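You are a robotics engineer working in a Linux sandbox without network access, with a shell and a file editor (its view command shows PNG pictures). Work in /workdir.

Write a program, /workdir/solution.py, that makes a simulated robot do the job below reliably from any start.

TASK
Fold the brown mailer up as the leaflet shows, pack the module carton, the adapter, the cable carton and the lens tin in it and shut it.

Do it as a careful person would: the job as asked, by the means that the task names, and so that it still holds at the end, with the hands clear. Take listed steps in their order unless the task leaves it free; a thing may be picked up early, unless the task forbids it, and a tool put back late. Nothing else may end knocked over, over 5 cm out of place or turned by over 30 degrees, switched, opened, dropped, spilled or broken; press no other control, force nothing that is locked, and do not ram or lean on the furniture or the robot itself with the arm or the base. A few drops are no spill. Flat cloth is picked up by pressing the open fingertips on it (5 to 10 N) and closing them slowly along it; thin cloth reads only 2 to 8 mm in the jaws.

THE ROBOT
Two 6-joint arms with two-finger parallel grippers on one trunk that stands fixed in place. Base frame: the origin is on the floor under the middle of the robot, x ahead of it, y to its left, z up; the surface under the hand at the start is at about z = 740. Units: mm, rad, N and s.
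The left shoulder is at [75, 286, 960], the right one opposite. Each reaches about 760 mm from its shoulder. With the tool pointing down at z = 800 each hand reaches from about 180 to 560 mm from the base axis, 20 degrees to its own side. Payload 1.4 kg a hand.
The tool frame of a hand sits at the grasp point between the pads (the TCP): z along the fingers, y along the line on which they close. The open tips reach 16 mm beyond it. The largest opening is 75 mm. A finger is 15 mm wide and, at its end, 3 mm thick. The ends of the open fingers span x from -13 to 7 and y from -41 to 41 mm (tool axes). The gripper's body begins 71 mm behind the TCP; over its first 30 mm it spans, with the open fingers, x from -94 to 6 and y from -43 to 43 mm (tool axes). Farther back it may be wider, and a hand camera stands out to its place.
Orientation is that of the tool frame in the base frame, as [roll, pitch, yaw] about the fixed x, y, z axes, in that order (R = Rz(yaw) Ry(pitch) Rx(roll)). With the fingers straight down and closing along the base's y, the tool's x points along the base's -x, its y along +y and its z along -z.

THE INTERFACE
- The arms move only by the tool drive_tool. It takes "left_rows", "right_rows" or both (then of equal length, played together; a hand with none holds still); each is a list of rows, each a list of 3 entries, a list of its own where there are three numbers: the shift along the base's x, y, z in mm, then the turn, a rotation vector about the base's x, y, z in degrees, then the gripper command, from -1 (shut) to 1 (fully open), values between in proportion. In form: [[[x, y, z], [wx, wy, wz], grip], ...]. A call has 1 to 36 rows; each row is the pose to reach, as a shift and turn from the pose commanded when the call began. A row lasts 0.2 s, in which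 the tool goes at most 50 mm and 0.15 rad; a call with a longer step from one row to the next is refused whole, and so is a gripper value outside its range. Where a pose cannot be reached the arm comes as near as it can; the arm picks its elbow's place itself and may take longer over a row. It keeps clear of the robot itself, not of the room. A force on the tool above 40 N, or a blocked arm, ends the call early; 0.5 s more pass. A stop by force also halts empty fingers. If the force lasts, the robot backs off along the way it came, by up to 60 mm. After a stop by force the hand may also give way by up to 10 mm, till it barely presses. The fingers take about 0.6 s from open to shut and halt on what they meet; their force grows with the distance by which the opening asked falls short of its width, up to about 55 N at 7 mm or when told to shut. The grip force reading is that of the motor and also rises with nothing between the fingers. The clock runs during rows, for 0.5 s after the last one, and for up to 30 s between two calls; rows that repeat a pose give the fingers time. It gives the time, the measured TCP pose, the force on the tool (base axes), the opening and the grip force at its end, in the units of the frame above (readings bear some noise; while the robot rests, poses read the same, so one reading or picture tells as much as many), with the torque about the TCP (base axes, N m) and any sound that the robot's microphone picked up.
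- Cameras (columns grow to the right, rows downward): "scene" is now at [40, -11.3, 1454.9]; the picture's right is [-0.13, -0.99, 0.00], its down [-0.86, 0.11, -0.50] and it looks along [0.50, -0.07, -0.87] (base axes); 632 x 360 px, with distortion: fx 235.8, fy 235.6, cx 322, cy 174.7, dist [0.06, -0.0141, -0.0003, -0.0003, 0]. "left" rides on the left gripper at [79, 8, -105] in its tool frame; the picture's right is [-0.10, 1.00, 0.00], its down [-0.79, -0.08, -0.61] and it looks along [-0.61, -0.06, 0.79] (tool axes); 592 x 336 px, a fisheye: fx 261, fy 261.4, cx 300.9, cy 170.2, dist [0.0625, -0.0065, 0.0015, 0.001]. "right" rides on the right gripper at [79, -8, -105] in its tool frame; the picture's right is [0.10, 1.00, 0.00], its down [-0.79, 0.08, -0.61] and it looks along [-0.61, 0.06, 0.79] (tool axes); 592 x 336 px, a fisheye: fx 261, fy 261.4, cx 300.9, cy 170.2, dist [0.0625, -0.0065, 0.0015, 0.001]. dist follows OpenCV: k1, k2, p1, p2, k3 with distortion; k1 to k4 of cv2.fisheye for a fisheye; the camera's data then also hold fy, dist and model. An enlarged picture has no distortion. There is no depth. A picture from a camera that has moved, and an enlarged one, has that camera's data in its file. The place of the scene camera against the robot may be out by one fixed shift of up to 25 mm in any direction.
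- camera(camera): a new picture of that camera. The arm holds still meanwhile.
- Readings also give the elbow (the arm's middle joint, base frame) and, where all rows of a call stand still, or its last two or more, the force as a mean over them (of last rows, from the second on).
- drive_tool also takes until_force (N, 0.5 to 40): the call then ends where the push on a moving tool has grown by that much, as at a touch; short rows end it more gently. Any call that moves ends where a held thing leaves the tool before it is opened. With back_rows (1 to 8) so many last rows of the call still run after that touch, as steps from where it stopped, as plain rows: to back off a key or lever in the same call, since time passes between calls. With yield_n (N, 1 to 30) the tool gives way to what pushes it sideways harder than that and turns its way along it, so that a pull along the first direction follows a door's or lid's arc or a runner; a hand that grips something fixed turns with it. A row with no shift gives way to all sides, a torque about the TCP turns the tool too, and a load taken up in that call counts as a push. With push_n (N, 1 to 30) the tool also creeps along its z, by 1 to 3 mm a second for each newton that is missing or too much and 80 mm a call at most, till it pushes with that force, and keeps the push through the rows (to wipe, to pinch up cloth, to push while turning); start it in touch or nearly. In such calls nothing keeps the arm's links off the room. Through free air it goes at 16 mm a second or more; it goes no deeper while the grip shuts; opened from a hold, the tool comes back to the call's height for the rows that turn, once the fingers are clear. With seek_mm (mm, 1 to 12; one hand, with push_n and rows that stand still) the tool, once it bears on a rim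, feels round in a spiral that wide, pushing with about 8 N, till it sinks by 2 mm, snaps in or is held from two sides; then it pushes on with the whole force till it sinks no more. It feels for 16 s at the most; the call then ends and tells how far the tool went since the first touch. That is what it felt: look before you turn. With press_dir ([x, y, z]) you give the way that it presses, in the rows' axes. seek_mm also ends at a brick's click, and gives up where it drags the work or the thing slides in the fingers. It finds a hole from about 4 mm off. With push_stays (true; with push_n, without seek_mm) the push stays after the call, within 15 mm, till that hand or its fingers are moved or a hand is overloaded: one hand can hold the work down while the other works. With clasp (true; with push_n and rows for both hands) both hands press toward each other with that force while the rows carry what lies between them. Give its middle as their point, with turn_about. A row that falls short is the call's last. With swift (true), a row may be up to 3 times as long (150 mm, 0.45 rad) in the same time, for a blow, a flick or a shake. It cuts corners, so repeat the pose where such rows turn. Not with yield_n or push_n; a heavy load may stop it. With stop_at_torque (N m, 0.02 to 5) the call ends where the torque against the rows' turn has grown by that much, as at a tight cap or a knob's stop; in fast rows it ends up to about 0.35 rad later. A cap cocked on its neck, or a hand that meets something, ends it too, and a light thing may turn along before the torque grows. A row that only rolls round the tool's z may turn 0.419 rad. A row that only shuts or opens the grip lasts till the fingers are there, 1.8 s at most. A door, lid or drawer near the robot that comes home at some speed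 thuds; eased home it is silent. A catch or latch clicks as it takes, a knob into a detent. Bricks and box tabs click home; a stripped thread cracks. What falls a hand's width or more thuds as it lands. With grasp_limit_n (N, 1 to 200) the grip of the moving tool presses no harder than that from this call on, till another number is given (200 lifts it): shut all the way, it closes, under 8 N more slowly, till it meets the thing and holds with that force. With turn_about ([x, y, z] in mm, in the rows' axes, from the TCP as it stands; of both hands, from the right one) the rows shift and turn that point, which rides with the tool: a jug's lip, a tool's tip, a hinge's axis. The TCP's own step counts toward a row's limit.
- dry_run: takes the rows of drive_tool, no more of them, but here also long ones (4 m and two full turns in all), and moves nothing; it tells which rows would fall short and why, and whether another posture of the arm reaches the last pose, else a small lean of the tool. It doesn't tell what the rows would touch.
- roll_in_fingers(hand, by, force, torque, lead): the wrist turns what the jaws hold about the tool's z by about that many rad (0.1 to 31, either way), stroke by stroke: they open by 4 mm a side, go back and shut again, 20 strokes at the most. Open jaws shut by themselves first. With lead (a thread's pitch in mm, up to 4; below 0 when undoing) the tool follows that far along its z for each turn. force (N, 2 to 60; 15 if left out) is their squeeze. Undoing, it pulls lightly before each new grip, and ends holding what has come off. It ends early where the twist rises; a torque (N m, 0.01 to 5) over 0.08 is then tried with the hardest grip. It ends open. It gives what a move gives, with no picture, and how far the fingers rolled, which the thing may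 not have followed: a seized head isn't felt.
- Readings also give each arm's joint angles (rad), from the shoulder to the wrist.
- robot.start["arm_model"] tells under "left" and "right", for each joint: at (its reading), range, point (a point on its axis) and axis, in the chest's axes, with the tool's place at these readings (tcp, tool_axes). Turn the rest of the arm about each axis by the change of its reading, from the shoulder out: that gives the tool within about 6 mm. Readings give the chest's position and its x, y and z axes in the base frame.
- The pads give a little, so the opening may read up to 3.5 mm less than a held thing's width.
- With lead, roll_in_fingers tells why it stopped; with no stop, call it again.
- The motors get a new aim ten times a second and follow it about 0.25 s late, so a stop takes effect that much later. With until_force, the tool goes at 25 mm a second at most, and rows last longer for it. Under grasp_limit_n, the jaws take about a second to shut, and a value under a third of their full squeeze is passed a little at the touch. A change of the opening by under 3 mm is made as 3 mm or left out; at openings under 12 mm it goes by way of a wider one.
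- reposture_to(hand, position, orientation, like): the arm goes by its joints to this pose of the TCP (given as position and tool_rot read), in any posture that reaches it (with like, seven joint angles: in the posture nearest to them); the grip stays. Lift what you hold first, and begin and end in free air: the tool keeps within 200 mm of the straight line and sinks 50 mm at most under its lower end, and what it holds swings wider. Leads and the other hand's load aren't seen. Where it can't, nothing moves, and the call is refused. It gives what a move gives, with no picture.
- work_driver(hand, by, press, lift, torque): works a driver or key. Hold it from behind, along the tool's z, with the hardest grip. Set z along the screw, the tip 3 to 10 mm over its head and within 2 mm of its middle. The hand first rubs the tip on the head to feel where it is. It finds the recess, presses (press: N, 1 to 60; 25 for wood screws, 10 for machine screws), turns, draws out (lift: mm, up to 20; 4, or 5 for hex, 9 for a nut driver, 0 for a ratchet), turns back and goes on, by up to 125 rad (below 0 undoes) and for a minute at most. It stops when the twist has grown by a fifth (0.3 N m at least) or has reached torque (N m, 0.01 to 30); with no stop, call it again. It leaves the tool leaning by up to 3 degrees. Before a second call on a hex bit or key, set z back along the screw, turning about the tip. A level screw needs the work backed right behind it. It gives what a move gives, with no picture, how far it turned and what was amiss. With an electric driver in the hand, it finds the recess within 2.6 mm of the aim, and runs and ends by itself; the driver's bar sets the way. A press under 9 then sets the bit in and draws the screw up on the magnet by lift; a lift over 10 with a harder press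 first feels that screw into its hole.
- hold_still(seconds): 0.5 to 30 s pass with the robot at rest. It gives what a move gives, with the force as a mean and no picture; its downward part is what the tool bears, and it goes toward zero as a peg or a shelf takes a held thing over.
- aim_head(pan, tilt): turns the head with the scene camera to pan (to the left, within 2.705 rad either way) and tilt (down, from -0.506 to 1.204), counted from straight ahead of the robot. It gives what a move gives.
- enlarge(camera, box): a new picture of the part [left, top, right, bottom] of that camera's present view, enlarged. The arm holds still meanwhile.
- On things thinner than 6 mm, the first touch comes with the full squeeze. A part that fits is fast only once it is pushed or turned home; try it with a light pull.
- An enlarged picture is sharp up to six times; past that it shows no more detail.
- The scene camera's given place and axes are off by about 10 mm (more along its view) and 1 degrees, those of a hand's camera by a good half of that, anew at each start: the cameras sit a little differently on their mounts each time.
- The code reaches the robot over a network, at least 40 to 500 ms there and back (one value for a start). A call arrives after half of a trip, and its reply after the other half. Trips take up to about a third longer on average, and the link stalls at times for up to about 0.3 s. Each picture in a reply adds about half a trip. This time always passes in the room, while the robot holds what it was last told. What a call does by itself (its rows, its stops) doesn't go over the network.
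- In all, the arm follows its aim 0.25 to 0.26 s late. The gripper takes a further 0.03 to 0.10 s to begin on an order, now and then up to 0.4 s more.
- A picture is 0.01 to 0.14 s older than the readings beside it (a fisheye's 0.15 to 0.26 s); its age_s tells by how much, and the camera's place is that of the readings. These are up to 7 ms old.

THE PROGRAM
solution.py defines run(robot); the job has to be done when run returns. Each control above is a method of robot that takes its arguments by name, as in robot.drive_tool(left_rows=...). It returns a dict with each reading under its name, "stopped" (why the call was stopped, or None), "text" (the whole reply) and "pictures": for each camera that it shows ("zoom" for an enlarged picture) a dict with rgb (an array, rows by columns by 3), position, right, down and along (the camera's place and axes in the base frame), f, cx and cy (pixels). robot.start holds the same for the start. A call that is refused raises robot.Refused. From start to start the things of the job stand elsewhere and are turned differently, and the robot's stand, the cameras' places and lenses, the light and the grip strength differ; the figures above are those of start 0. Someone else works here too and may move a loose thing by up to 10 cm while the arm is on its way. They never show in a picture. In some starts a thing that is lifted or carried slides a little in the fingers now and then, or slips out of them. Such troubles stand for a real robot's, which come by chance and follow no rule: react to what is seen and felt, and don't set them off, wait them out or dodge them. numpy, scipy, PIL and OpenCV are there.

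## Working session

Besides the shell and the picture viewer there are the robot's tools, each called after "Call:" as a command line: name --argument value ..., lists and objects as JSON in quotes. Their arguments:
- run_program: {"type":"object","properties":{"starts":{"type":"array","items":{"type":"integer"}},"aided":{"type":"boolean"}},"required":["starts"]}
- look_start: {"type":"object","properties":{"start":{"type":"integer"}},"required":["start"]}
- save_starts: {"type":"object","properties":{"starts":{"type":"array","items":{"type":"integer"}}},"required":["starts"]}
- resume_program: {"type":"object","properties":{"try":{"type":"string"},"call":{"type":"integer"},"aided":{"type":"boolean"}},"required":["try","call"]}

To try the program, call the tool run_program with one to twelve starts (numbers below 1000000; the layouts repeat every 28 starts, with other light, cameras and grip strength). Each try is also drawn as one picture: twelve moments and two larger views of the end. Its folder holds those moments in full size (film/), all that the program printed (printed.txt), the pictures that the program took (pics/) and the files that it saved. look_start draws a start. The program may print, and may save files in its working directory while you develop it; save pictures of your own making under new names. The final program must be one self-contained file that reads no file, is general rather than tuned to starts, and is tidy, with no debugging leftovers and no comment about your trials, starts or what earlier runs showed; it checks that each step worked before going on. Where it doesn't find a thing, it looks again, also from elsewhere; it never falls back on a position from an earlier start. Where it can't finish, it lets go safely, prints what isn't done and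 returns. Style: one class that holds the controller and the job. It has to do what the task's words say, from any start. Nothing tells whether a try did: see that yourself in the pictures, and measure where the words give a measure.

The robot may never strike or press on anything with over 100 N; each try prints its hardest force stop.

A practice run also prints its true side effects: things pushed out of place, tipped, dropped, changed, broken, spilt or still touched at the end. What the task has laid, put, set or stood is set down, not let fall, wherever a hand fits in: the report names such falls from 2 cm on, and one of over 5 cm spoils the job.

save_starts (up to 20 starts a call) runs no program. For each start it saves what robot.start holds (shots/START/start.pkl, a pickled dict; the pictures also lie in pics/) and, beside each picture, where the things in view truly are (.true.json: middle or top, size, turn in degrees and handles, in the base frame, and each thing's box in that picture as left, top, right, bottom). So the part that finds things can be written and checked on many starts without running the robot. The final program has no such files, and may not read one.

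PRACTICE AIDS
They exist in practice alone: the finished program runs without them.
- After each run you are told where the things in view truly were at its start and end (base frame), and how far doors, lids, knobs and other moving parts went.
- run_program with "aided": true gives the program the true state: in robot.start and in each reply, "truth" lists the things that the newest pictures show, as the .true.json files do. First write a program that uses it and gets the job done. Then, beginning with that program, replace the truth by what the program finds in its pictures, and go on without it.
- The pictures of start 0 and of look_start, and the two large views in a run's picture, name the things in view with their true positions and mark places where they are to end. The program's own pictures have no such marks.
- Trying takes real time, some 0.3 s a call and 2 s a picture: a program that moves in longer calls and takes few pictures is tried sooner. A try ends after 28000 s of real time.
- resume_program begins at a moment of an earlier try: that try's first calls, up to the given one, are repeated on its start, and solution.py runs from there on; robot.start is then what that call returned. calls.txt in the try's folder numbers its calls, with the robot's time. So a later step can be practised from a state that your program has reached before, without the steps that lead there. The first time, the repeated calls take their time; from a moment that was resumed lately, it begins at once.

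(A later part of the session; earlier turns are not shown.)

```bash
cd /workdir; cat src/b_ctl.py
```

```text
class Packer:
    """The controller of both arms and the job."""

    def __init__(self, robot):
        self.robot = robot
        self.reading = robot.start
        chest = np.array(robot.start["chest position"])
        self.arms = {h: make_arm(robot.start["arm_model"][h], chest) for h in HANDS}
        self.told_mount = {h: invert(self.read_pose(h)) @ make_view(robot.start["pictures"][h]).pose
                           for h in HANDS}
        self.true, self.mount, self.head_fix = dict(self.arms), dict(self.told_mount), np.eye(4)
        self.sightings, self.placings = [], []
        self.box, self.folds, self.clicks = None, dict.fromkeys(PANELS, 0), 0
        self.things, self.packed, self.clutter, self.bare, self.edge = {}, [], None, None, None
        self.grip = {h: 1.0 for h in HANDS}
        self.sent, self.owed, self.wanted, self.push, self.lead, self.bias = {}, {}, {}, {}, {}, {}
        for hand in HANDS:
            self.forget_aim(hand)

    # ------------------------------------------------------------ moving

    def read_angles(self, hand):
        return np.array(self.reading[hand + "_joint angles"])[JOINTS]

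    def read_pose(self, hand):
        rotation = Rotation.from_euler("xyz", self.reading[hand + "_tool_rot"]).as_matrix()
        return pose(rotation, self.reading[hand + "_position"]) @ pose(at=(0, 0, TIP))

    def link_angles(self, hand):
        """The readings, less the play by which the upright first joint trails its motor."""
        return self.read_angles(hand) - np.eye(6)[0] * PLAY * self.lead[hand][0] / LAG[0]

    def tip_at(self, hand, angles):
        return forward(self.true[hand], angles + sag(self.true[hand], angles))

    def actual(self, hand):
        """Where the fingertips are, by the calibrated arm."""
        return self.tip_at(hand, self.link_angles(hand))

    def goal(self, hand):
        """Where the fingertips were last sent."""
        return self.tip_at(hand, self.wanted[hand])

    def forget_aim(self, hand):
        self.wanted[hand] = self.read_angles(hand)
        self.sent[hand] = forward(self.arms[hand], self.wanted[hand])
        self.push[hand], self.lead[hand], self.bias[hand] = np.zeros(3), np.zeros(6), np.zeros(6)
        self.owed.pop(hand, None)

    def solve(self, hand, goal, near, margin=0.03, exact=False):
        """Joint readings at which the fingertips are truly at the goal, or None."""
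        angles = inverse(self.true[hand], goal, near, margin)
        if angles is None and not exact:
            angles = nearly(self.true[hand], goal, near, margin)
        return None if angles is None else angles - sag(self.true[hand], angles)

    def plan(self, ways, speed):
        """Rows of (joint angles, push, grip) for each hand, through the ways' stations in step."""
        rows = {h: [] for h in ways}
        state = {h: (self.goal(h), self.push[h], self.grip[h]) for h in ways}
        angles = dict(self.wanted)
        for index in range(max(len(way) for way in ways.values())):
            ends, count = {}, 1
            for hand, way in ways.items():
                station = way[min(index, len(way) - 1)]
                start, push, grip = state[hand]
                ends[hand] = (station.get("pose", start), np.array(station.get("push", push), float),
                              station.get("grip", grip))
                shift, spin = gap_between(start, ends[hand][0])
                need = (np.linalg.norm(shift) + 2 * np.linalg.norm(ends[hand][1] - push)) / speed
                need = max(need, np.linalg.norm(spin) / min(0.11, 0.012 * speed),
                           station.get("rows", 3 * abs(ends[hand][2] - grip) / 2))
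                count = max(count, int(np.ceil(need - 1e-6)))
            for hand in ways:
                (start, push, grip), (end, end_push, end_grip) = state[hand], ends[hand]
                for share in np.arange(1, count + 1) / count:
                    angles[hand] = self.solve(hand, blend(start, end, share), angles[hand])
                    if angles[hand] is None:
                        raise Trouble(f"the {hand} hand cannot reach {np.round(end[:3, 3])}")
                    rows[hand].append((angles[hand], push + (end_push - push) * share,
                                       grip + (end_grip - grip) * share))
                state[hand] = ends[hand]
        return rows

    def reaches(self, hand, *goals):
        """Whether the hand can go through these poses."""
        try:
            self.plan({hand: [dict(pose=goal) for goal in goals]}, 60)
        except Trouble:
            return False
        return True

    def posture(self, hand, goal, margin=0.08, exact=True):
        """Joint readings for a pose anywhere about the table, or None."""
        arm = self.true[hand]
        wrist = carry(goal, (-44, 0, -183)) - arm.points[0]
        seed = np.array([np.arctan2(wrist[1], wrist[0]) * arm.axes[0, 2], 0.9, 1.4, 0.8, 1.57, 0])
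        twist = invert(forward(arm, seed)) @ goal
        seed[5] = np.arctan2(twist[1, 0] - twist[0, 1], twist[0, 0] + twist[1, 1]) * (arm.axes[5] @ arm.tip[:3, 2])
        return self.solve(hand, goal, np.clip(seed, *arm.limits.T), margin, exact)

    def route(self, hand, goal, heights=None):
        """Stations that lead to a pose by turning all joints evenly, over whatever is in the way."""
        here, start, end = self.goal(hand), self.wanted[hand], self.posture(hand, goal, 0.03, False)
        if end is None:
            raise Trouble(f"the {hand} hand cannot reach {np.round(goal[:3, 3])}")
        count = 2 + int(max(np.linalg.norm(gap_between(here, goal)[0]) / 30, np.abs(end - start).max() / 0.11))
        postures = np.linspace(start, end, count + 1)[1:-1]
        plain = [self.tip_at(hand, angles) for angles in postures]
        way = [raised(place, z - place[2, 3]) for place, z in zip(plain, np.linspace(here[2, 3], goal[2, 3], count + 1)[1:])]
        if heights is not None:
            lifts = maximum_filter1d([max(0, 8 - headroom(heights, place, OPENING, True)) for place in way], 3)
            way = [raised(place, lift) for place, lift in zip(way, lifts)]
        way = [place if self.solve(hand, place, angles, 0.05, True) is not None else spare
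               for place, spare, angles in zip(way, plain, postures)]
        return [dict(pose=place) for place in way + [goal]]

    def command(self, hand, angles, push):
        """The pose to ask for: it leads the joints' friction and winds them up for the push."""
        arm = self.arms[hand]
        change = angles - self.wanted[hand]
        self.lead[hand] = np.clip(self.lead[hand] + 3 * change, -LAG, LAG)
        self.bias[hand] = self.bias[hand] * np.exp(-np.abs(change).max() / 0.8)
        self.wanted[hand], self.push[hand] = angles, push
        wind_up = jacobian(arm, angles)[1][:3].T @ push / 1000 / STIFFNESS
        asked = np.clip(angles + self.lead[hand] + self.bias[hand] + wind_up,
                        arm.limits[:, 0] + 0.015, arm.limits[:, 1] - 0.015)
        return forward(arm, asked)

    def move(self, speed=30.0, squeeze=None, **ways):
        """Leads hands through stations, at `speed` mm a row. A station is a dict that may give
        a pose, a push (N, base axes) to exert there, a grip and a least number of rows."""
        rows = self.plan(ways, speed)
        self.send([{h: (self.command(h, angles, push), grip) for h, (angles, push, grip) in zip(ways, step)}
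                   for step in zip(*rows.values())], squeeze)

    def send(self, steps, squeeze):
        """Plays steps, each of which gives some hands a pose to ask for and a grip. Card that
        springs from between the fingers stops the arms, and a jolt may make a pressing arm slack:
        they then go on from where they are."""
        for _ in range(len(steps) + 8):
            rows, last = [], dict(self.sent)
            for index, step in enumerate({**self.owed, **step} for step in steps):
                gaps = [gap_between(last[h], end) for h, (end, _) in step.items()]
                count = 1 + int(max(max(np.linalg.norm(a) / 46, np.linalg.norm(b) / 0.14) for a, b in gaps))
                rows += [(index, {h: (blend(last[h], end, (k + 1) / count), grip)
                                  for h, (end, grip) in step.items()}) for k in range(count)]
                last.update({h: end for h, (end, _) in step.items()})
            self.drive([row for _, row in rows[:36]], squeeze)
            stopped, done = self.reading["stopped"], 36
            if "left the tool" in str(stopped):
                done = int(re.search(r"in row (\d+)", stopped).group(1)) - 1
            elif stopped or "out of reach" in self.reading["text"]:
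                break
            self.owed = {h: (self.sent[h], self.grip[h]) for h in HANDS if stopped or self.slack(h)}
            self.sent.update({h: forward(self.arms[h], self.read_angles(h)) for h in self.owed})
            if self.owed and not stopped: self.note('SLACK', list(self.owed))
            if done >= len(rows):
                return
            steps = steps[rows[done][0]:]
        for hand in HANDS:
            self.forget_aim(hand)
        raise Trouble("a move was cut short: " + self.reading["text"].splitlines()[-1])

    def slack(self, hand):
        """Whether an arm exerts no force though its command lies far from where it is."""
        lag = np.linalg.norm(gap_between(self.read_pose(hand), self.sent[hand])[0])
        return np.linalg.norm(self.push[hand]) > 9 and lag > 25 and np.linalg.norm(self.reading[hand + "_force"]) < 3

    def drive(self, rows, squeeze):
        back, tables = pose(at=(0, 0, -TIP)), {"grasp_limit_n": squeeze} if squeeze else {}
        for hand in rows[0]:
            origin = self.sent[hand] @ back
            gaps = [(*gap_between(origin, row[hand][0] @ back), row[hand][1]) for row in rows]
            tables[hand + "_rows"] = [[shift.tolist(), np.degrees(spin).tolist(), float(np.clip(grip, -1, 1))]
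                                      for shift, spin, grip in gaps]
            self.sent[hand], self.grip[hand] = rows[-1][hand]
        self.reading = self.robot.drive_tool(**tables)
        self.clicks += "click" in self.reading["text"]

    def settle(self, hand, within=1.2):
        """Trims the command of a free hand, for the moves to come too, till it is where it was sent."""
        for _ in range(4):
            if np.linalg.norm(gap_between(self.actual(hand), self.goal(hand))[0]) < within:
                return
            error = np.clip(self.wanted[hand] - self.link_angles(hand), -0.02, 0.02)
            self.bias[hand] = self.bias[hand] + 0.8 * error
            self.lead[hand] = np.clip(self.lead[hand] + 3 * error, -LAG, LAG)
            self.move(**{hand: [dict(rows=2)]})

    def park(self, *hands, ahead=250):
        """Lifts the hands and takes them out of the head camera's way."""
        ways = {}
        for hand in hands or HANDS:
            aside = pose(aim((0, 0, -1), (-1, 0, 0)), (ahead, -SIDE[hand] * (650 - ahead), TABLE + 220))
            if np.linalg.norm(gap_between(self.goal(hand), aside)[0]) > 10:
                ways[hand] = [dict(station, push=(0, 0, 0)) for station in self.route(hand, aside, self.heights())]
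        if ways:
            self.move(speed=45, **ways)
        for hand in ways:
            if np.linalg.norm(gap_between(self.actual(hand), self.goal(hand))[0]) > 14:
                self.note('ASTRAY', hand, gap_between(self.actual(hand), self.goal(hand))[0])
                tool = backed(self.sent[hand], TIP)
                self.reading = self.robot.reposture_to(
                    hand=hand, position=tool[:3, 3].tolist(), like=self.reading[hand + "_joint angles"],
                    orientation=Rotation.from_matrix(tool[:3, :3]).as_euler("xyz").tolist())

    # ------------------------------------------------------------ looking

    def look(self, camera="scene"):
        view = make_view(self.robot.camera(camera=camera)["pictures"][camera])
        if camera == "scene":
            self.scene = view
            return view._replace(pose=view.pose @ self.head_fix)
        return view._replace(pose=self.actual(camera) @ self.mount[camera])

    def zoom(self, points):
        """An enlarged head picture that holds the points."""
        pixels = project(self.scene, points, self.scene.pose @ self.head_fix)
        height, width = self.scene.rgb.shape[:2]
        middle = (pixels.min(0) + pixels.max(0)) / 2
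        half = np.array([width, height]) / 2 * np.clip((np.ptp(pixels, axis=0) / (width, height)).max(), 1 / 6, 1)
        middle = np.clip(middle, half, (width, height) - half)
        box = [int(round(edge)) for edge in np.r_[middle - half, middle + half]]
        view = make_view(self.robot.enlarge(camera="scene", box=box)["pictures"]["zoom"])
        return view._replace(pose=view.pose @ self.head_fix)

    def search_blank(self):
        """The flat blank's rough pose, by matching its shape anywhere on the table."""
        step, corner, half = 4.0, (-100, -800), 75
        kind = card_map(top_view(self.look(), corner, (1300, 1600), step, TABLE))
        best = (0, None)
        for yaw in range(0, 360, 3):
            corners = carry(pose(rot_z(yaw)), np.c_[OUTLINE, 0 * OUTLINE[:, 0]])
            shape = np.zeros((2 * half + 1,) * 2, np.float32)
            cv2.fillPoly(shape, [np.int32(np.round(corners[:, 1::-1] / step)) + half], 1)
            area = shape.sum()
            shape = 2 * shape - cv2.dilate(shape, np.ones((11, 11)))
            score = cv2.matchTemplate(np.maximum(kind, 0), shape, cv2.TM_CCORR) / area
            cell = np.array(np.unravel_index(score.argmax(), score.shape))
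            if score.max() > best[0]:
                at = (cell + half) * step + corner
                best = (score.max(), pose(rot_z(yaw), (*at, TABLE + CARD / 2)))
        return best[1] if best[0] > 0.55 else None

    def inspect(self, loose):
        """Measures where the mailer stands and how far the loose panels are folded."""
        _, rough = match_shadow(self.look(), self.box, self.folds, range(-40, 41, 5), 130)
        change = invert(self.box) @ rough
        moved = np.linalg.norm(change[:2, 3]) > 9 or abs(heading(change)) > 6
        starts, corners = [self.box, rough][:1 + moved], []
        for box in starts:
            poses = panel_poses(box, self.folds)
            corners += [carry(poses[name], panel.corners) for name, panel in PANELS.items()]
        view = self.zoom(np.vstack([np.vstack(corners) + (margin, margin, 0) for margin in (-35, 35)]))
        score, self.box, self.folds = max((fit_mailer(view, box, self.folds, loose) for box in starts),
                                          key=lambda fit: fit[0])
        self.note('inspect', round(score), 'moved' * int(moved), self.box[:2, 3], heading(self.box), ' '.join(f"{short(n)}={self.folds[n]:.0f}/{self.robot.known.get(short(n), -99):.0f}" for n in loose))

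    def around_blank(self, margin=25):
        rim = OUTLINE + margin * unit(OUTLINE - (0, 60))
        return carry(self.box, np.c_[rim, 0 * rim[:, 0]])

    def calibrate(self, stations):
        """Finds the arms' errors and the cameras' seats from views of the flat blank."""
        head = self.zoom(self.around_blank(45))
        head_seen = locate_camera(head, self.box)
        if head_seen is None:
            raise Trouble("the flat mailer cannot be made out")
        self.box = head.pose @ invert(head_seen[0]) @ self.box if self.placings else self.box
        self.box = level(self.box)
        head_seen = invert(self.box) @ locate_camera(head, self.box)[0]
        self.placings.append(self.box)
        middle, shots = carry(self.box, (0, 60, 0)), []
        frame = pose(rot_z(-90), (np.clip(middle[0] - 60, 400, 440), 0.5 * middle[1], TABLE))
        for inward, ahead, spin, u, v, w in stations:
            goals = {h: frame @ pose(tilt(h, inward, ahead, spin), (SIDE[h] * u, v, w)) for h in HANDS}
            ways = {h: [dict(pose=goal, grip=1), dict(rows=2)] for h, goal in goals.items() if self.reaches(h, goal)}
            if ways:
                self.move(**ways)
            shots += [(h, self.link_angles(h), self.look(h)) for h in ways]
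        earlier = list(self.sightings)
        for search in (True, False):
            self.sightings = list(earlier)
            for hand, angles, view in shots:
                found = locate_camera(view._replace(pose=self.tip_at(hand, angles) @ self.mount[hand]), self.box, search)
                if found is not None:
                    weight = np.linalg.inv(np.linalg.cholesky(found[1] / 2 + np.diag([0.3] * 3 + [0.001] * 3) ** 2))
                    self.sightings.append((hand, angles, len(self.placings) - 1, invert(found[0]) @ self.box, weight))
            if min(sum(seen[0] == h for seen in self.sightings) for h in HANDS) < 4:
                raise Trouble("the hands' cameras do not see the flat mailer")
            self.fit_calibration()
        self.head_fix = self.head_fix @ invert(head.pose) @ self.box @ head_seen

    def fit_calibration(self):
        own = np.r_[[0.008] * 3, [0.04] * 3, 12, 4, 5, 0.005, 0.015, 0.005, 4, 4, 9, [0.007] * 3]
        spread = np.r_[own, own, [30, 30, 0.05] * len(self.placings)]
        sagged = [angles + sag(self.true[hand], angles) for hand, angles, *_ in self.sightings]

        def unpack(x):
            errors = dict(zip(HANDS, x[:36].reshape(2, 18)))
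            return ({h: corrected(self.arms[h], errors[h]) for h in HANDS},
                    {h: self.told_mount[h] @ nudge(errors[h][12:]) for h in HANDS},
                    [blank @ nudge([u, v, 0, 0, 0, yaw]) for blank, (u, v, yaw) in zip(self.placings, x[36:].reshape(-1, 3))])

        def misfit(x):
            (arms, mounts, blanks), parts = unpack(x), [x / spread]
            for (hand, _, placing, seen, weight), angles in zip(self.sightings, sagged):
                error = seen @ invert(blanks[placing]) @ forward(arms[hand], angles) @ mounts[hand]
                parts.append(weight @ np.r_[error[:3, 3], cv2.Rodrigues(error[:3, :3])[0].ravel()])
            return np.concatenate(parts)

        start = least_squares(misfit, 0 * spread, x_scale=spread, max_nfev=4).x
        fit = least_squares(misfit, start, x_scale=spread, loss="soft_l1", f_scale=2, ftol=1e-3)
        self.true, self.mount, self.placings = unpack(fit.x)
        self.box = self.placings[-1]
        self.note('calibration', len(self.sightings), fit.fun[len(spread):].std(), np.degrees(fit.x[3:6]), np.degrees(fit.x[21:24]), self.box[:2, 3], heading(self.box))

    def get_ready(self):
        self.park()
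        for pan, tilt in [(0, 1.0), (0.4, 0.9), (-0.4, 0.9)]:
            self.reading = self.robot.aim_head(pan=pan, tilt=tilt)
            self.box = self.search_blank()
            if self.box is not None:
                return self.calibrate(SURVEY)
        raise Trouble("the flat mailer is not in sight")
```

```bash
cd /workdir; cat src/c_fold.py
```

```text
    # ------------------------------------------------------------ working on the mailer

    def at(self, rotation, point, part=(0, 0, 0), push=None, **more):
        """A station in the mailer's frame that brings a part of the hand to a point."""
        if push is not None:
            more["push"] = self.box[:3, :3] @ push
        return dict(pose=self.box @ pose(rotation, np.subtract(point, rotation @ part)), **more)

    def on_arc(self, rotation, crease, degrees, radius, part=(0, 0, 0), inward=0, onward=0, **more):
        """A station on a panel's outer face, pushing toward the crease and on round it."""
        along, normal = swung(crease, degrees)
        return self.at(rotation, crease.origin + radius * along - CARD / 2 * normal, part,
                       onward * normal - inward * along, **more)

    def where(self, hand, part=(0, 0, 0)):
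        return carry(invert(self.box) @ self.actual(hand), part)

    def fold_felt(self, hand, crease, part=(0, 0, 0)):
        """How far a panel is folded whose outer face the hand bears on."""
        arm = self.where(hand, part) - crease.origin
        out, up = arm @ crease.out, arm @ crease.up
        return (np.degrees(np.arctan2(up, out) + CARD / 2 / np.hypot(up, out)) + 90) % 360 - 90

    def go(self, hand, speed, *stations):
        self.move(speed=speed, **{hand: stations})

    def come(self, hand, first, *more):
        """Brings a free hand to a station over all that is in the way, and then through further ones."""
        way = self.route(hand, first["pose"], self.heights())
        self.go(hand, 35, *[{**first, **station, "rows": 1} for station in way], *more)

    def wait(self, seconds):
        self.reading = self.robot.hold_still(seconds=seconds)

    def hold(self, hand, rotation, point, force=14, top=0.0):
        """Presses the card to the table, or a thing of that height to the card."""
        point = np.array([*point, 3.5 + top])
        self.go(hand, 30, self.at(rotation, point + 45 * UP, grip=-1), self.at(rotation, point + 10 * UP))
        self.go(hand, 6, self.at(rotation, point), dict(push=-force * UP))
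        if abs(self.where(hand)[2] - top) > 9:
            raise Trouble(f"the {hand} hand does not rest on the mailer")

    def hold_floor(self, hand):
        s, rotation = SIDE[hand], tilt(hand, 20, 27)
        self.come(hand, self.at(rotation, (s * 70, -30, 120), grip=-1), self.at(rotation, (s * 22, -5, 70)))
        self.hold(hand, rotation, (s * 22, -5))

    def hold_wall(self, hand):
        """Sets the slightly open fingers astride a side wall and presses it down."""
        s, rotation, grip = SIDE[hand], tilt(hand, 55, 3), grip_for(11)
        upper = pad_tip(rotation, grip, UP)
        self.come(hand, self.at(rotation, (s * 150, -15, 105), grip=grip), self.at(rotation, (s * 106, -8, 64), upper))
        self.settle(hand, 2)
        self.go(hand, 4, self.at(rotation, (s * 92, -8, 64), upper))
        self.go(hand, 4, self.at(rotation, (s * 92, -8, 59), upper, (0, 0, -3)))
        self.go(hand, 6, dict(push=self.box[:3, :3] @ (-2 * s, 0, -14)))
        if self.where(hand, upper)[2] < 50:
            raise Trouble(f"the {hand} hand has missed the wall")

    def let_go(self, hand, height=75):
        self.go(hand, 10, dict(push=(0, 0, 0)), dict(pose=raised(self.goal(hand), height)))

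    def step_aside(self, hand):
        self.go(hand, 30, self.at(tilt(hand, 30, 15), (SIDE[hand] * 190, -20, 110), push=(0, 0, 0)))

    def pinch(self, hand, *stations):
        self.go(hand, 8, *stations, dict(rows=2))
        if not 0.8 < self.reading[hand + "_finger_gap"] < 7:
            raise Trouble(f"the {hand} hand has missed the card")

    def lift_edge(self, hand, rotation, part, crease, radius, force, lifting):
        """Sets a finger on the table beside a flat panel, pushes it against the panel's edge
        and lifts that by friction, through the given stations."""
        def reach():
            arm = self.where(hand, part) - crease.origin
            return np.hypot(arm @ crease.out, arm @ crease.up)

        out = np.array(crease.out, float)
        edge = crease.origin + radius * out - UP
        for more in (0, 1, -1):
            beside = edge + 11 * out
            self.go(hand, 30, self.at(rotation, beside + 45 * UP, part, (0, 0, 0)), self.at(rotation, beside + 10 * UP, part))
            self.go(hand, 4, self.at(rotation, beside, part, -(3 + more) * UP), self.at(rotation, edge, part, -2 * out - 2.5 * UP),
                    self.at(rotation, edge, part, -(force + more) * out - 1.5 * UP))
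            before = reach()
            self.tell('edge', [hand])
            self.go(hand, 6, *lifting)
            self.tell(f'lifted {radius:.0f} {before:.1f} {reach():.1f}', [])
            if reach() > min(before, radius) - 8:
                return
        raise Trouble(f"the card slips off the {hand} hand")

    def press_fold(self, hand, crease, degrees, part=(0, 0, 0)):
        """Bears on a panel until it is folded that far, and gives the crease time to set."""
        normal = self.box[:3, :3] @ swung(crease, degrees)[1]
        for _ in range(5):
            short = degrees - self.fold_felt(hand, crease, part)
            if short < 3 or self.push[hand] @ normal > 12:
                break
            self.go(hand, 3, dict(push=self.push[hand] + normal * min(0.16 * short, 2.5)))
        self.wait(6)
        self.tell(f'pressed {self.fold_felt(hand, crease, part):.0f} {self.push[hand] @ normal:.1f}', [])

    # ------------------------------------------------------------ the front and back walls

    def crease_front_wall(self):
        """Tips the floor up about the back crease, takes the front wall by its faces and keeps
        it upright while the floor comes down again. Ends with the fingers astride the wall."""
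        hinge, facing = Crease(np.array([68, 56.5, 0]), (0, -1, 0), UP), (1, 0, 0)
        holding, rotation, grip = lean(40, -100, (-1, 0, 0)), lean(7, 0, facing), grip_for(66)
        part = pad_tip(rotation, grip, (0, -1, 0))
        self.come("left", self.at(holding, (-60, 80, 90), grip=-1))
        self.hold("left", holding, (-50, 90), 18)
        self.come("right", self.at(rotation, (68, -130, 70), part, grip=grip))

        def tipped(degrees, radius, inward, onward):
            leaning = lean(np.interp(degrees, (24, 47, 70, 90), (7, 20, 20, 0)), 0, facing)
            opening = grip_for(np.interp(degrees, (35, 60), (66, 38)))
            return self.on_arc(leaning, hinge, degrees, radius, pad_tip(leaning, opening, (0, -1, 0)),
                               inward, onward, grip=opening)

        def astride(floor, wall, **more):
            point = hinge.origin + 113 * swung(hinge, floor)[0] + 33 * swung(hinge, wall)[0]
            return self.at(lean(90 - wall, 0, facing), point, **more)

        self.lift_edge("right", rotation, part, hinge, 170.3, 6, [tipped(3, 170, 6, 0.5), tipped(12, 170, 6, 1), tipped(24, 169, 5.5, 1.5)])
        self.go("right", 9, tipped(35, 168, 4, 1.5), tipped(47, 166, 2.5, 1.2))
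        self.tell('47', [])
        self.go("right", 9, tipped(60, 160, 0.8, 1.2), tipped(78, 146, 0.5, 1.2))
        self.tell('up', ['right'])
        self.folds["back wall"] = 35
        self.pinch("right", astride(77, 81, grip=-1, rows=5))
        self.wait(3)
        self.go("right", 10, astride(55, 70, push=(0, 0, 0)))
        self.let_go("left", 25)
        self.go("left", 30, self.at(lean(40, -90, (-1, 0, 0)), (-205, 88, 60)))
        self.go("right", 10, astride(30, 76, push=-UP), astride(12, 83))
        self.go("right", 8, astride(0, 90, push=-3 * UP))
        self.folds["front wall"] = 45
        self.tell('upright', ['right'])

    def raise_front_wall(self):
        front, holding = Crease(np.array([68, -56.5, 0]), (0, -1, 0), UP), lean(38, -85)
        rotation = lean(10, 0, (1, 0, 0))
        part = pad_tip(rotation, 0, (0, -1, 0))
        fresh = self.folds["front wall"] < 35
        if fresh:
            self.crease_front_wall()
            self.go("left", 30, self.at(holding, (-205, 12, 85)))
        else:
            self.come("left", self.at(holding, (-205, 12, 85), grip=-1))
        self.go("left", 30, self.at(holding, (-60, 12, 80)))
        self.hold("left", holding, (-50, 12))
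        if fresh:
            self.go("right", 8, self.on_arc(rotation, front, 88, 36, part, 0, 1, grip=0, rows=4))
        else:
            start = self.folds["front wall"]
            self.come("right", self.at(rotation, (68, -70 - 57 * np.cos(np.radians(start)), 85), part, grip=0))
            self.go("right", 8, self.at(rotation, (68, -70 - 57 * np.cos(np.radians(start)), 32), part),
                    self.on_arc(rotation, front, max(start, 75), 45, part, 0, 1.5))
        self.go("right", 5, *[self.on_arc(rotation, front, degrees, 44, part, 0, force)
                              for degrees, force in [(90, 2.5), (105, 3), (125, 4), (150, 5)]])
        self.press_fold("right", front, 152, part)
        self.go("right", 8, *[self.on_arc(rotation, front, degrees, radius, part)
                              for degrees, radius in [(125, 46), (100, 48), (70, 55), (65, 85)]])
        self.folds["front wall"] = 85
        self.let_go("left")

    def raise_back_wall(self):
        """Hooks a finger under the lid, which stands off the table by now, and swings it over."""
        def hooked(degrees, radius, u, slope, bearing, force=0.0):
            return self.on_arc(lean(slope, bearing), Crease(np.array([u, 56.5, 0]), (0, 1, 0), UP),
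                               degrees, radius, onward=force)

        self.come("left", self.at(lean(45, -80), (-125, -15, 75), grip=-1))
        self.hold("left", lean(45, -80), (-125, -15))
        start = self.folds["back wall"]
        swing = [(25, 190, 56, 58, 62), (42, 188, 56, 58, 68, 0.3), (60, 184, 56, 58, 78, 0.7),
                 (85, 182, 56, 55, 90, 1.2), (108, 175, 50, 45, 90, 1.5)]
        swing = swing[max(0, sum(station[0] < start - 6 for station in swing) - 1):]
        degrees, radius, _, slope, bearing = swing[0][:5]
        self.come("right", dict(hooked(degrees + 5, radius, 185, slope, bearing), grip=-1))
        self.go("right", 12, hooked(degrees, radius, 110, slope, bearing), hooked(*swing[0][:5]))
        self.tell('hook', ['right'])
        self.go("right", 10, *[hooked(*station) for station in swing[1:]])
        self.go("right", 10, hooked(118, 110, 20, 35, 90, 2.5), hooked(135, 100, 10, 35, 90, 3),
                hooked(146, 75, 10, 35, 90, 4.5), hooked(150, 46, 10, 35, 90, 7))
        self.press_fold("right", Crease(np.array([10, 56.5, 0]), (0, 1, 0), UP), 150)
        self.go("right", 10, hooked(125, 50, 10, 35, 90), hooked(100, 60, 20, 35, 90), hooked(70, 70, 40, 35, 90),
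                self.at(lean(35, 80), (190, 100, 70)))
        self.folds["back wall"] = 85
        self.let_go("left")

    # ------------------------------------------------------------ the ears

    def fold_ears(self, hand):
        s, back, front = SIDE[hand], f"{hand} back ear", f"{hand} front ear"
        self.hold_floor(OTHER[hand])

        def behind(ear, degrees, radius, off, rotation, force):
            along, normal = swung(ear, degrees)
            return self.at(rotation, ear.origin + radius * along - off * normal, push=force * normal)

        if self.folds[back] < 68:
            ear = Crease(np.array([s * 95, 56.5, 11]), (s, 0, 0), (0, -1, 0))
            self.come(hand, self.at(tilt(hand, 48, 5), (s * 190, 80, 70), grip=-1),
                      self.at(tilt(hand, 48, 0), (s * 175, 92, 25)), self.at(tilt(hand, 48, 0), (s * 136, 90, 12)))
            self.go(hand, 9, *[behind(ear, degrees, radius, off, tilt(hand, *angles), force)
                               for degrees, radius, off, angles, force in [
                (-10, 41, 6.5, (48, 0, 0), 0.8), (20, 41, 6.5, (48, 0, 0), 0.8), (55, 40, 5.5, (46, 12, 0), 0.8),
                (90, 39, 4.5, (45, 28, 0), 0.8), (120, 39, 5.5, (35, 38, 20), 0.8), (143, 39, 6.5, (25, 42, 20), 1.5),
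                (154, 39, 6.5, (22, 42, 20), 1.5)]])
            self.wait(3)
            self.go(hand, 15, self.at(tilt(hand, 30, 35, 10), (s * 72, 2, 25), push=(0, 0, 0)),
                    self.at(tilt(hand, 30, 30, 10), (s * 85, -10, 75)))
            self.folds[back] = 82
            self.tell('back ear', [])
        if self.folds[front] < 68:
            ear = Crease(np.array([s * 95, -56.5, 11]), (s, 0, 0), (0, 1, 0))
            self.come(hand, self.at(tilt(hand, 40, 20, 90), (s * 140, -88, 80), grip=-1),
                      self.at(tilt(hand, 44, 20, 90), (s * 136, -86, 12)))
            self.go(hand, 9, *[behind(ear, degrees, radius, off, tilt(hand, 45, ahead, 90), 0.8)
                               for degrees, radius, off, ahead in [(-10, 41, 4.5, 20), (20, 41, 4.5, 20), (55, 40, 5.5, 15),
                                                                   (90, 39, 5.5, 8), (120, 39, 5.5, 2), (150, 39, 5.5, 0)]])
            self.wait(3)
            self.go(hand, 12, self.at(tilt(hand, 35, 5, 90), (s * 70, -14, 35), push=(0, 0, 0)),
                    self.at(tilt(hand, 35, 10, 90), (s * 85, -14, 85)))
            self.folds[front] = 82
            self.tell('front ear', [])
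        self.step_aside(hand)
        self.let_go(OTHER[hand])

    def square_walls(self, hand):
        """Pushes the front and back walls upright; the ears, standing on the floor, keep them so."""
        s, rotation = SIDE[hand], tilt(hand, 25, 10, 90)
        self.come(hand, self.at(rotation, (s * 75, -88, 85), grip=-1), self.at(rotation, (s * 70, -82, 42)))
        self.go(hand, 6, self.at(rotation, (s * 70, -60, 42), push=(0, 1.5, 0)))
        self.go(hand, 12, self.at(rotation, (s * 70, -80, 42), push=(0, 0, 0)), self.at(rotation, (s * 100, -80, 90)))
        rotation = lean(40, s * 90)
        self.go(hand, 30, self.at(tilt(hand, 35, 10, 30), (s * 190, 0, 80)), self.at(rotation, (s * 180, 100, 45)),
                self.at(rotation, (s * 80, 95, 42)))
        self.go(hand, 6, self.at(rotation, (s * 70, 66, 42), push=(0, -1.5, 0)))
        self.go(hand, 12, self.at(rotation, (s * 80, 92, 42), push=(0, 0, 0)))
        self.go(hand, 30, self.at(rotation, (s * 190, 95, 50)))
        self.tell('squared', [])

    # ------------------------------------------------------------ the rolled side walls

    def crease_inner_wall(self, hand):
        """Pushes on the inner wall's edge and swings it up about the wall's top."""
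        s, radius = SIDE[hand], 64.5
        out, plumb = np.array([s, 0, 0]), tilt(hand, -1, -2, -2)
        crease = Crease(np.array([s * 156.2, -30, 0]), out, UP)

        def on_edge(degrees, share=1.0):
            along, normal = swung(crease, degrees)
            push = 1.8 * min(1, 0.15 + degrees / 45) * normal - np.interp(degrees, (20, 50), (7, 5.5)) * along
            point = crease.origin + radius * along + 3 * np.cos(np.radians(min(degrees, 90))) * out
            return self.at(tilt(hand, -1, -2, np.interp(degrees, (50, 100), (-2, -62))), point, push=share * push)

        self.come(hand, self.at(plumb, (s * 240, -30, 75), grip=-1))
        self.lift_edge(hand, plumb, (0, 0, 0), crease, radius + 3, 8, list(map(on_edge, (12, 25, 38, 50))))
        self.go(hand, 7, *map(on_edge, (63, 76, 89, 102, 115, 128)))
        self.wait(3)
        self.go(hand, 10, on_edge(110, 0.8), on_edge(93, 0.6), on_edge(75, 0.3))
        self.go(hand, 12, self.at(plumb, crease.origin + (radius + 25) * swung(crease, 75)[0], push=(0, 0, 0)))
        self.folds[f"{hand} wall top"], self.folds[f"{hand} inner wall"] = 68, 0
        self.tell('creased', [])

    def crease_outer_wall(self, hand):
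        """Takes the raised inner wall by its faces and lifts the outer wall with it."""
        s = SIDE[hand]
        crease = Crease(np.array([s * 98.2, -26, 0]), (s, 0, 0), UP)
        outer = self.folds[f"{hand} outer wall"]
        inner = outer + self.folds[f"{hand} wall top"] + self.folds[f"{hand} inner wall"]

        def on_wall(outer, inner, distance, ahead=20, **more):
            point = crease.origin + 58 * swung(crease, outer)[0] + distance * swung(crease, inner)[0]
            return self.at(tilt(hand, 90 - inner, ahead), point, **more)

        self.go(hand, 12, on_wall(outer, inner, 80, 18, grip=0.2), on_wall(outer, inner, 38, 18))
        self.pinch(hand, dict(grip=-1, rows=4))
        self.go(hand, 8, *[on_wall(outer, inner, 38, push=1.5 * swung(crease, outer)[1])
                           for outer, inner in [(15, 78), (40, 88), (72, 98)]])
        self.wait(2)
        self.go(hand, 12, on_wall(45, 95, 40, push=(0, 0, 0)), dict(grip=0.3, rows=3),
                self.at(tilt(hand, 10, 20), (s * 140, -26, 122)))
        self.folds[f"{hand} outer wall"] = 38
        self.tell('carried', [])

    def astride_wall(self, hand, u, w, inward, gap, across=0.0, down=0.0):
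        s, rotation, grip = SIDE[hand], tilt(hand, inward, 18), grip_for(gap)
        return self.at(rotation, (s * u, -26, w), pad_tip(rotation, grip, (s, 0, 0)), (-s * across, 0, -down),
                       grip=grip, rows=3)

    def cage_wall(self, hand):
        """One finger pushes the outer wall up while the other rolls the inner wall down."""
        self.go(hand, 20, self.astride_wall(hand, 215, 95, 35, 48), self.astride_wall(hand, 200, 38, 44, 48))
        for station in [(160, 36, 44, 48, 0.7, 0), (125, 39, 44, 48, 1.2, 0), (102, 47, 40, 48, 1.4, 0),
                        (101.5, 35, 30, 48, 1.2, 1), (101, 26, 12, 40, 1, 1.5), (101, 14, 3, 38, 0.5, 2.5),
                        (101, 5, -2, 36, 0, 3), (101, 4, -3, 27, 0, 1.5), (101, 4, -3, 19, 0, 1)]:
            self.go(hand, 6, self.astride_wall(hand, *station), dict(rows=1))
        self.tell('caged', [hand])
        self.mark('caged_' + hand)

    def lock_wall(self, hand):
        """Squeezes the inner wall's foot over its slots till the tabs click in."""
        s, clicks = SIDE[hand], self.clicks
        for station in [(101, 4, -3, 13, 0, 1), (102.5, 4, -8, 13, 0, 1), (102.5, 2, -8, 13, 0, 4), (103.5, 2, -11, 13, 0, 5)]:
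            if self.clicks == clicks:
                self.go(hand, 6, self.astride_wall(hand, *station), dict(rows=1))
                self.tell(f'cage {station} {self.reading[hand + "_finger_gap"]} {self.reading[hand + "_gripper_force"]}', [hand])
        self.go(hand, 12, dict(grip=grip_for(23), rows=3), self.astride_wall(hand, 106, 6, -2, 23),
                self.astride_wall(hand, 106, 80, 0, 23))
        rotation = tilt(hand, 5, 15)
        self.go(hand, 12, self.at(rotation, (s * 93, -10, 80), grip=-1))
        self.go(hand, 5, self.at(rotation, (s * 93, -10, 60)), dict(push=-10 * UP))
        self.tell('seat', [hand])
        self.let_go(hand, 45)
        self.folds.update({f"{hand} {name}": 90 for name in ("outer wall", "wall top", "inner wall", "front ear", "back ear")})

    def roll_wall(self, hand):
        self.hold_floor(OTHER[hand])
        outer = self.folds[f"{hand} outer wall"]
        inner = self.folds[f"{hand} wall top"] + self.folds[f"{hand} inner wall"]
        if min(self.folds["front wall"], self.folds["back wall"]) < 87:
            self.square_walls(hand)
        if outer < 25 and inner < 45:
            self.crease_inner_wall(hand)
        else:
            self.come(hand, self.at(tilt(hand, 22, 18), (SIDE[hand] * 190, -26, 130), grip=0.2))
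        if outer < 25:
            self.crease_outer_wall(hand)
        self.cage_wall(hand)
        self.lock_wall(hand)
        self.step_aside(hand)
        self.let_go(OTHER[hand])

    # ------------------------------------------------------------ the lid

    def fold_wing(self, hand):
        s, holder = SIDE[hand], OTHER[hand]
        body = self.things["adapter" if holder == "left" else "lens tin"]
        u, v, _ = carry(invert(self.box), body.place[:3, 3])
        u += 12 * (holder == "left")
        rotation = tilt(holder, 12, 24) if holder == "left" else tilt(holder, 4, 32)
        self.come(holder, self.at(rotation, (u - s * 15, v - 25, 125), grip=-1))
        self.hold(holder, rotation, (u, v + 3), top=body.size[2])
        crease = Crease(np.array([s * 87.3, 56, 108]), (s, 0, 0), (0, -1, 0))
        self.come(hand, self.at(tilt(hand, 50, 5), (s * 200, 30, 120), grip=-1),
                  self.at(tilt(hand, 55, -2), (s * 175, 85, 112)), self.at(tilt(hand, 55, -2), (s * 125, 80, 108)))
        for degrees, angles, force in [(0, (55, -2, 0), 1.5), (20, (55, -2, 0), 2.5), (50, (55, 2, 0), 2.5),
                                       (90, (55, 20, 0), 2.5), (130, (50, 45, 20), 2.5), (150, (47, 54, 40), 2.5),
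                                       (172, (45, 58, 50), 2.5), (176, (45, 58, 50), 4)]:
            rotation = tilt(hand, *angles)
            self.go(hand, 8, self.on_arc(rotation, crease, degrees, 37, tip_corner(rotation, swung(crease, degrees)[1]), -0.4, force))
        self.wait(3)
        self.go(hand, 12, self.at(tilt(hand, 40, 45, 30), (s * 64, 0, 108), push=(0, 0, 0)),
                self.at(tilt(hand, 40, 30, 10), (s * 110, -25, 115)))
        self.folds[f"{hand} wing"] = 95
        self.step_aside(hand)
        self.go(holder, 10, dict(push=(0, 0, 0)), dict(pose=backed(self.goal(holder), 70)))

    def fold_tuck(self):
        """Takes the tuck flap by its faces and bends it forward."""
        def on_tuck(ahead, lid, tuck, distance, **more):
            return self.at(tilt("right", 0, ahead, 90), on_lid(lid, tuck, distance)[0] + (28, 0, 0), **more)

        lid, tuck = self.folds["lid"], self.folds["tuck"]
        self.come("right", self.at(tilt("right", 10, 45, 60), (60, -30, 200), grip=0.8), on_tuck(30 + tuck, lid, tuck, 64))
        self.go("right", 12, on_tuck(25 + tuck, lid, tuck, 14))
        self.pinch("right", on_tuck(25 + tuck, 0, 25 + tuck, 12, grip=-1, rows=5))
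        self.go("right", 10, on_tuck(55, -3, 58, 12), on_tuck(85, -6, 91, 12))
        self.wait(3)
        self.go("right", 10, on_tuck(50, 4, 46, 12))
        self.go("right", 12, dict(grip=-0.3, rows=3), on_tuck(50, 4, 46, 70))
        self.folds.update(lid=7, tuck=43)
        self.go("right", 30, self.at(tilt("right", 10, 45, 60), (140, -60, 200)))

    def swing_lid(self):
        """The near finger keeps the tuck flap bent in while the far one brings the lid down."""
        aside, ahead = np.array([10, 0, 0]), np.array([0, 1, 0])

        def on_tuck(lid, tuck, distance, slope, gap, onward=0.0, along_push=0.0, outside=1.5):
            point, along, normal = on_lid(lid, tuck, distance, outside)
            rotation, grip = tilt("right", 0, slope, 90), grip_for(gap)
            part = pad_tip(rotation, grip, -ahead) * (1 + 3 / gap * (lid + tuck < 90 + slope))
            return self.at(rotation, point + aside, part, onward * normal + along_push * along, grip=grip)

        far = pad_tip(tilt("right", 0, 0, 90), grip_for(53), ahead)

        def on_top(lid, slope, back, down):
            return self.at(tilt("right", 0, slope, 90), on_lid(lid, 0, -46, 1.5)[0] + aside, far, (0, back, -down),
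                           grip=grip_for(53), rows=4)

        def felt():
            return self.fold_felt("right", Crease(np.array([0, 57.5, 58.2]), UP, -ahead), far)

        lid, tuck = self.folds["lid"], self.folds["tuck"]
        slope = np.interp(lid, (7, 40), (25, 15))
        self.come("right", on_tuck(lid, tuck, 60, slope + 5, 66, outside=45))
        self.go("right", 15, on_tuck(lid, tuck, 41, slope, 66, outside=12))
        self.settle("right", 1.5)
        self.go("right", 7, on_tuck(lid, tuck, 41, slope, 66, 0.3))
        for station in [(12, 65, 41, 22, 66, 1.8, -0.3), (25, 80, 41, 20, 66, 2.6, -0.3), (40, 88, 41, 15, 62, 2.7)]:
            if station[0] > lid or station[0] == 40:
                self.go("right", 7, on_tuck(max(lid, station[0]), *station[1:]))
        self.tell('near', ['right'])
        for station in [(48, 7, 2, 1.5), (55, 14, 1.5, 2.5), (62, 20, 1.2, 3.5), (68, 20, 1, 4)]:
            self.go("right", 5, on_top(*station))
        self.tell(f'both {felt():.0f}', [])
        for force in (5, 6, 7.5):
            if felt() > 66:
                break
            self.go("right", 5, on_top(68, 20, 0.5, force))
        self.tell(f'entered {felt():.0f}', ['right'])
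        if felt() > 64:
            self.go("right", 5, on_top(74, 13, -0.5, 5), on_top(82, 3, -0.5, 6), on_top(90, -4, 0, 8))
            self.wait(5)
        self.tell(f'pressed {felt():.0f}', [])
        self.folds.update(lid=min(90, felt()), tuck=90)
        self.let_go("right", 60)

    def shut_lid(self):
        self.hold_wall("left")
        if self.folds["tuck"] < 30:
            self.fold_tuck()
            self.inspect({"lid": (-20, 40), "tuck": (0, 90)})
        if self.folds["tuck"] >= 30:
            self.swing_lid()
        self.let_go("left", 40)
```

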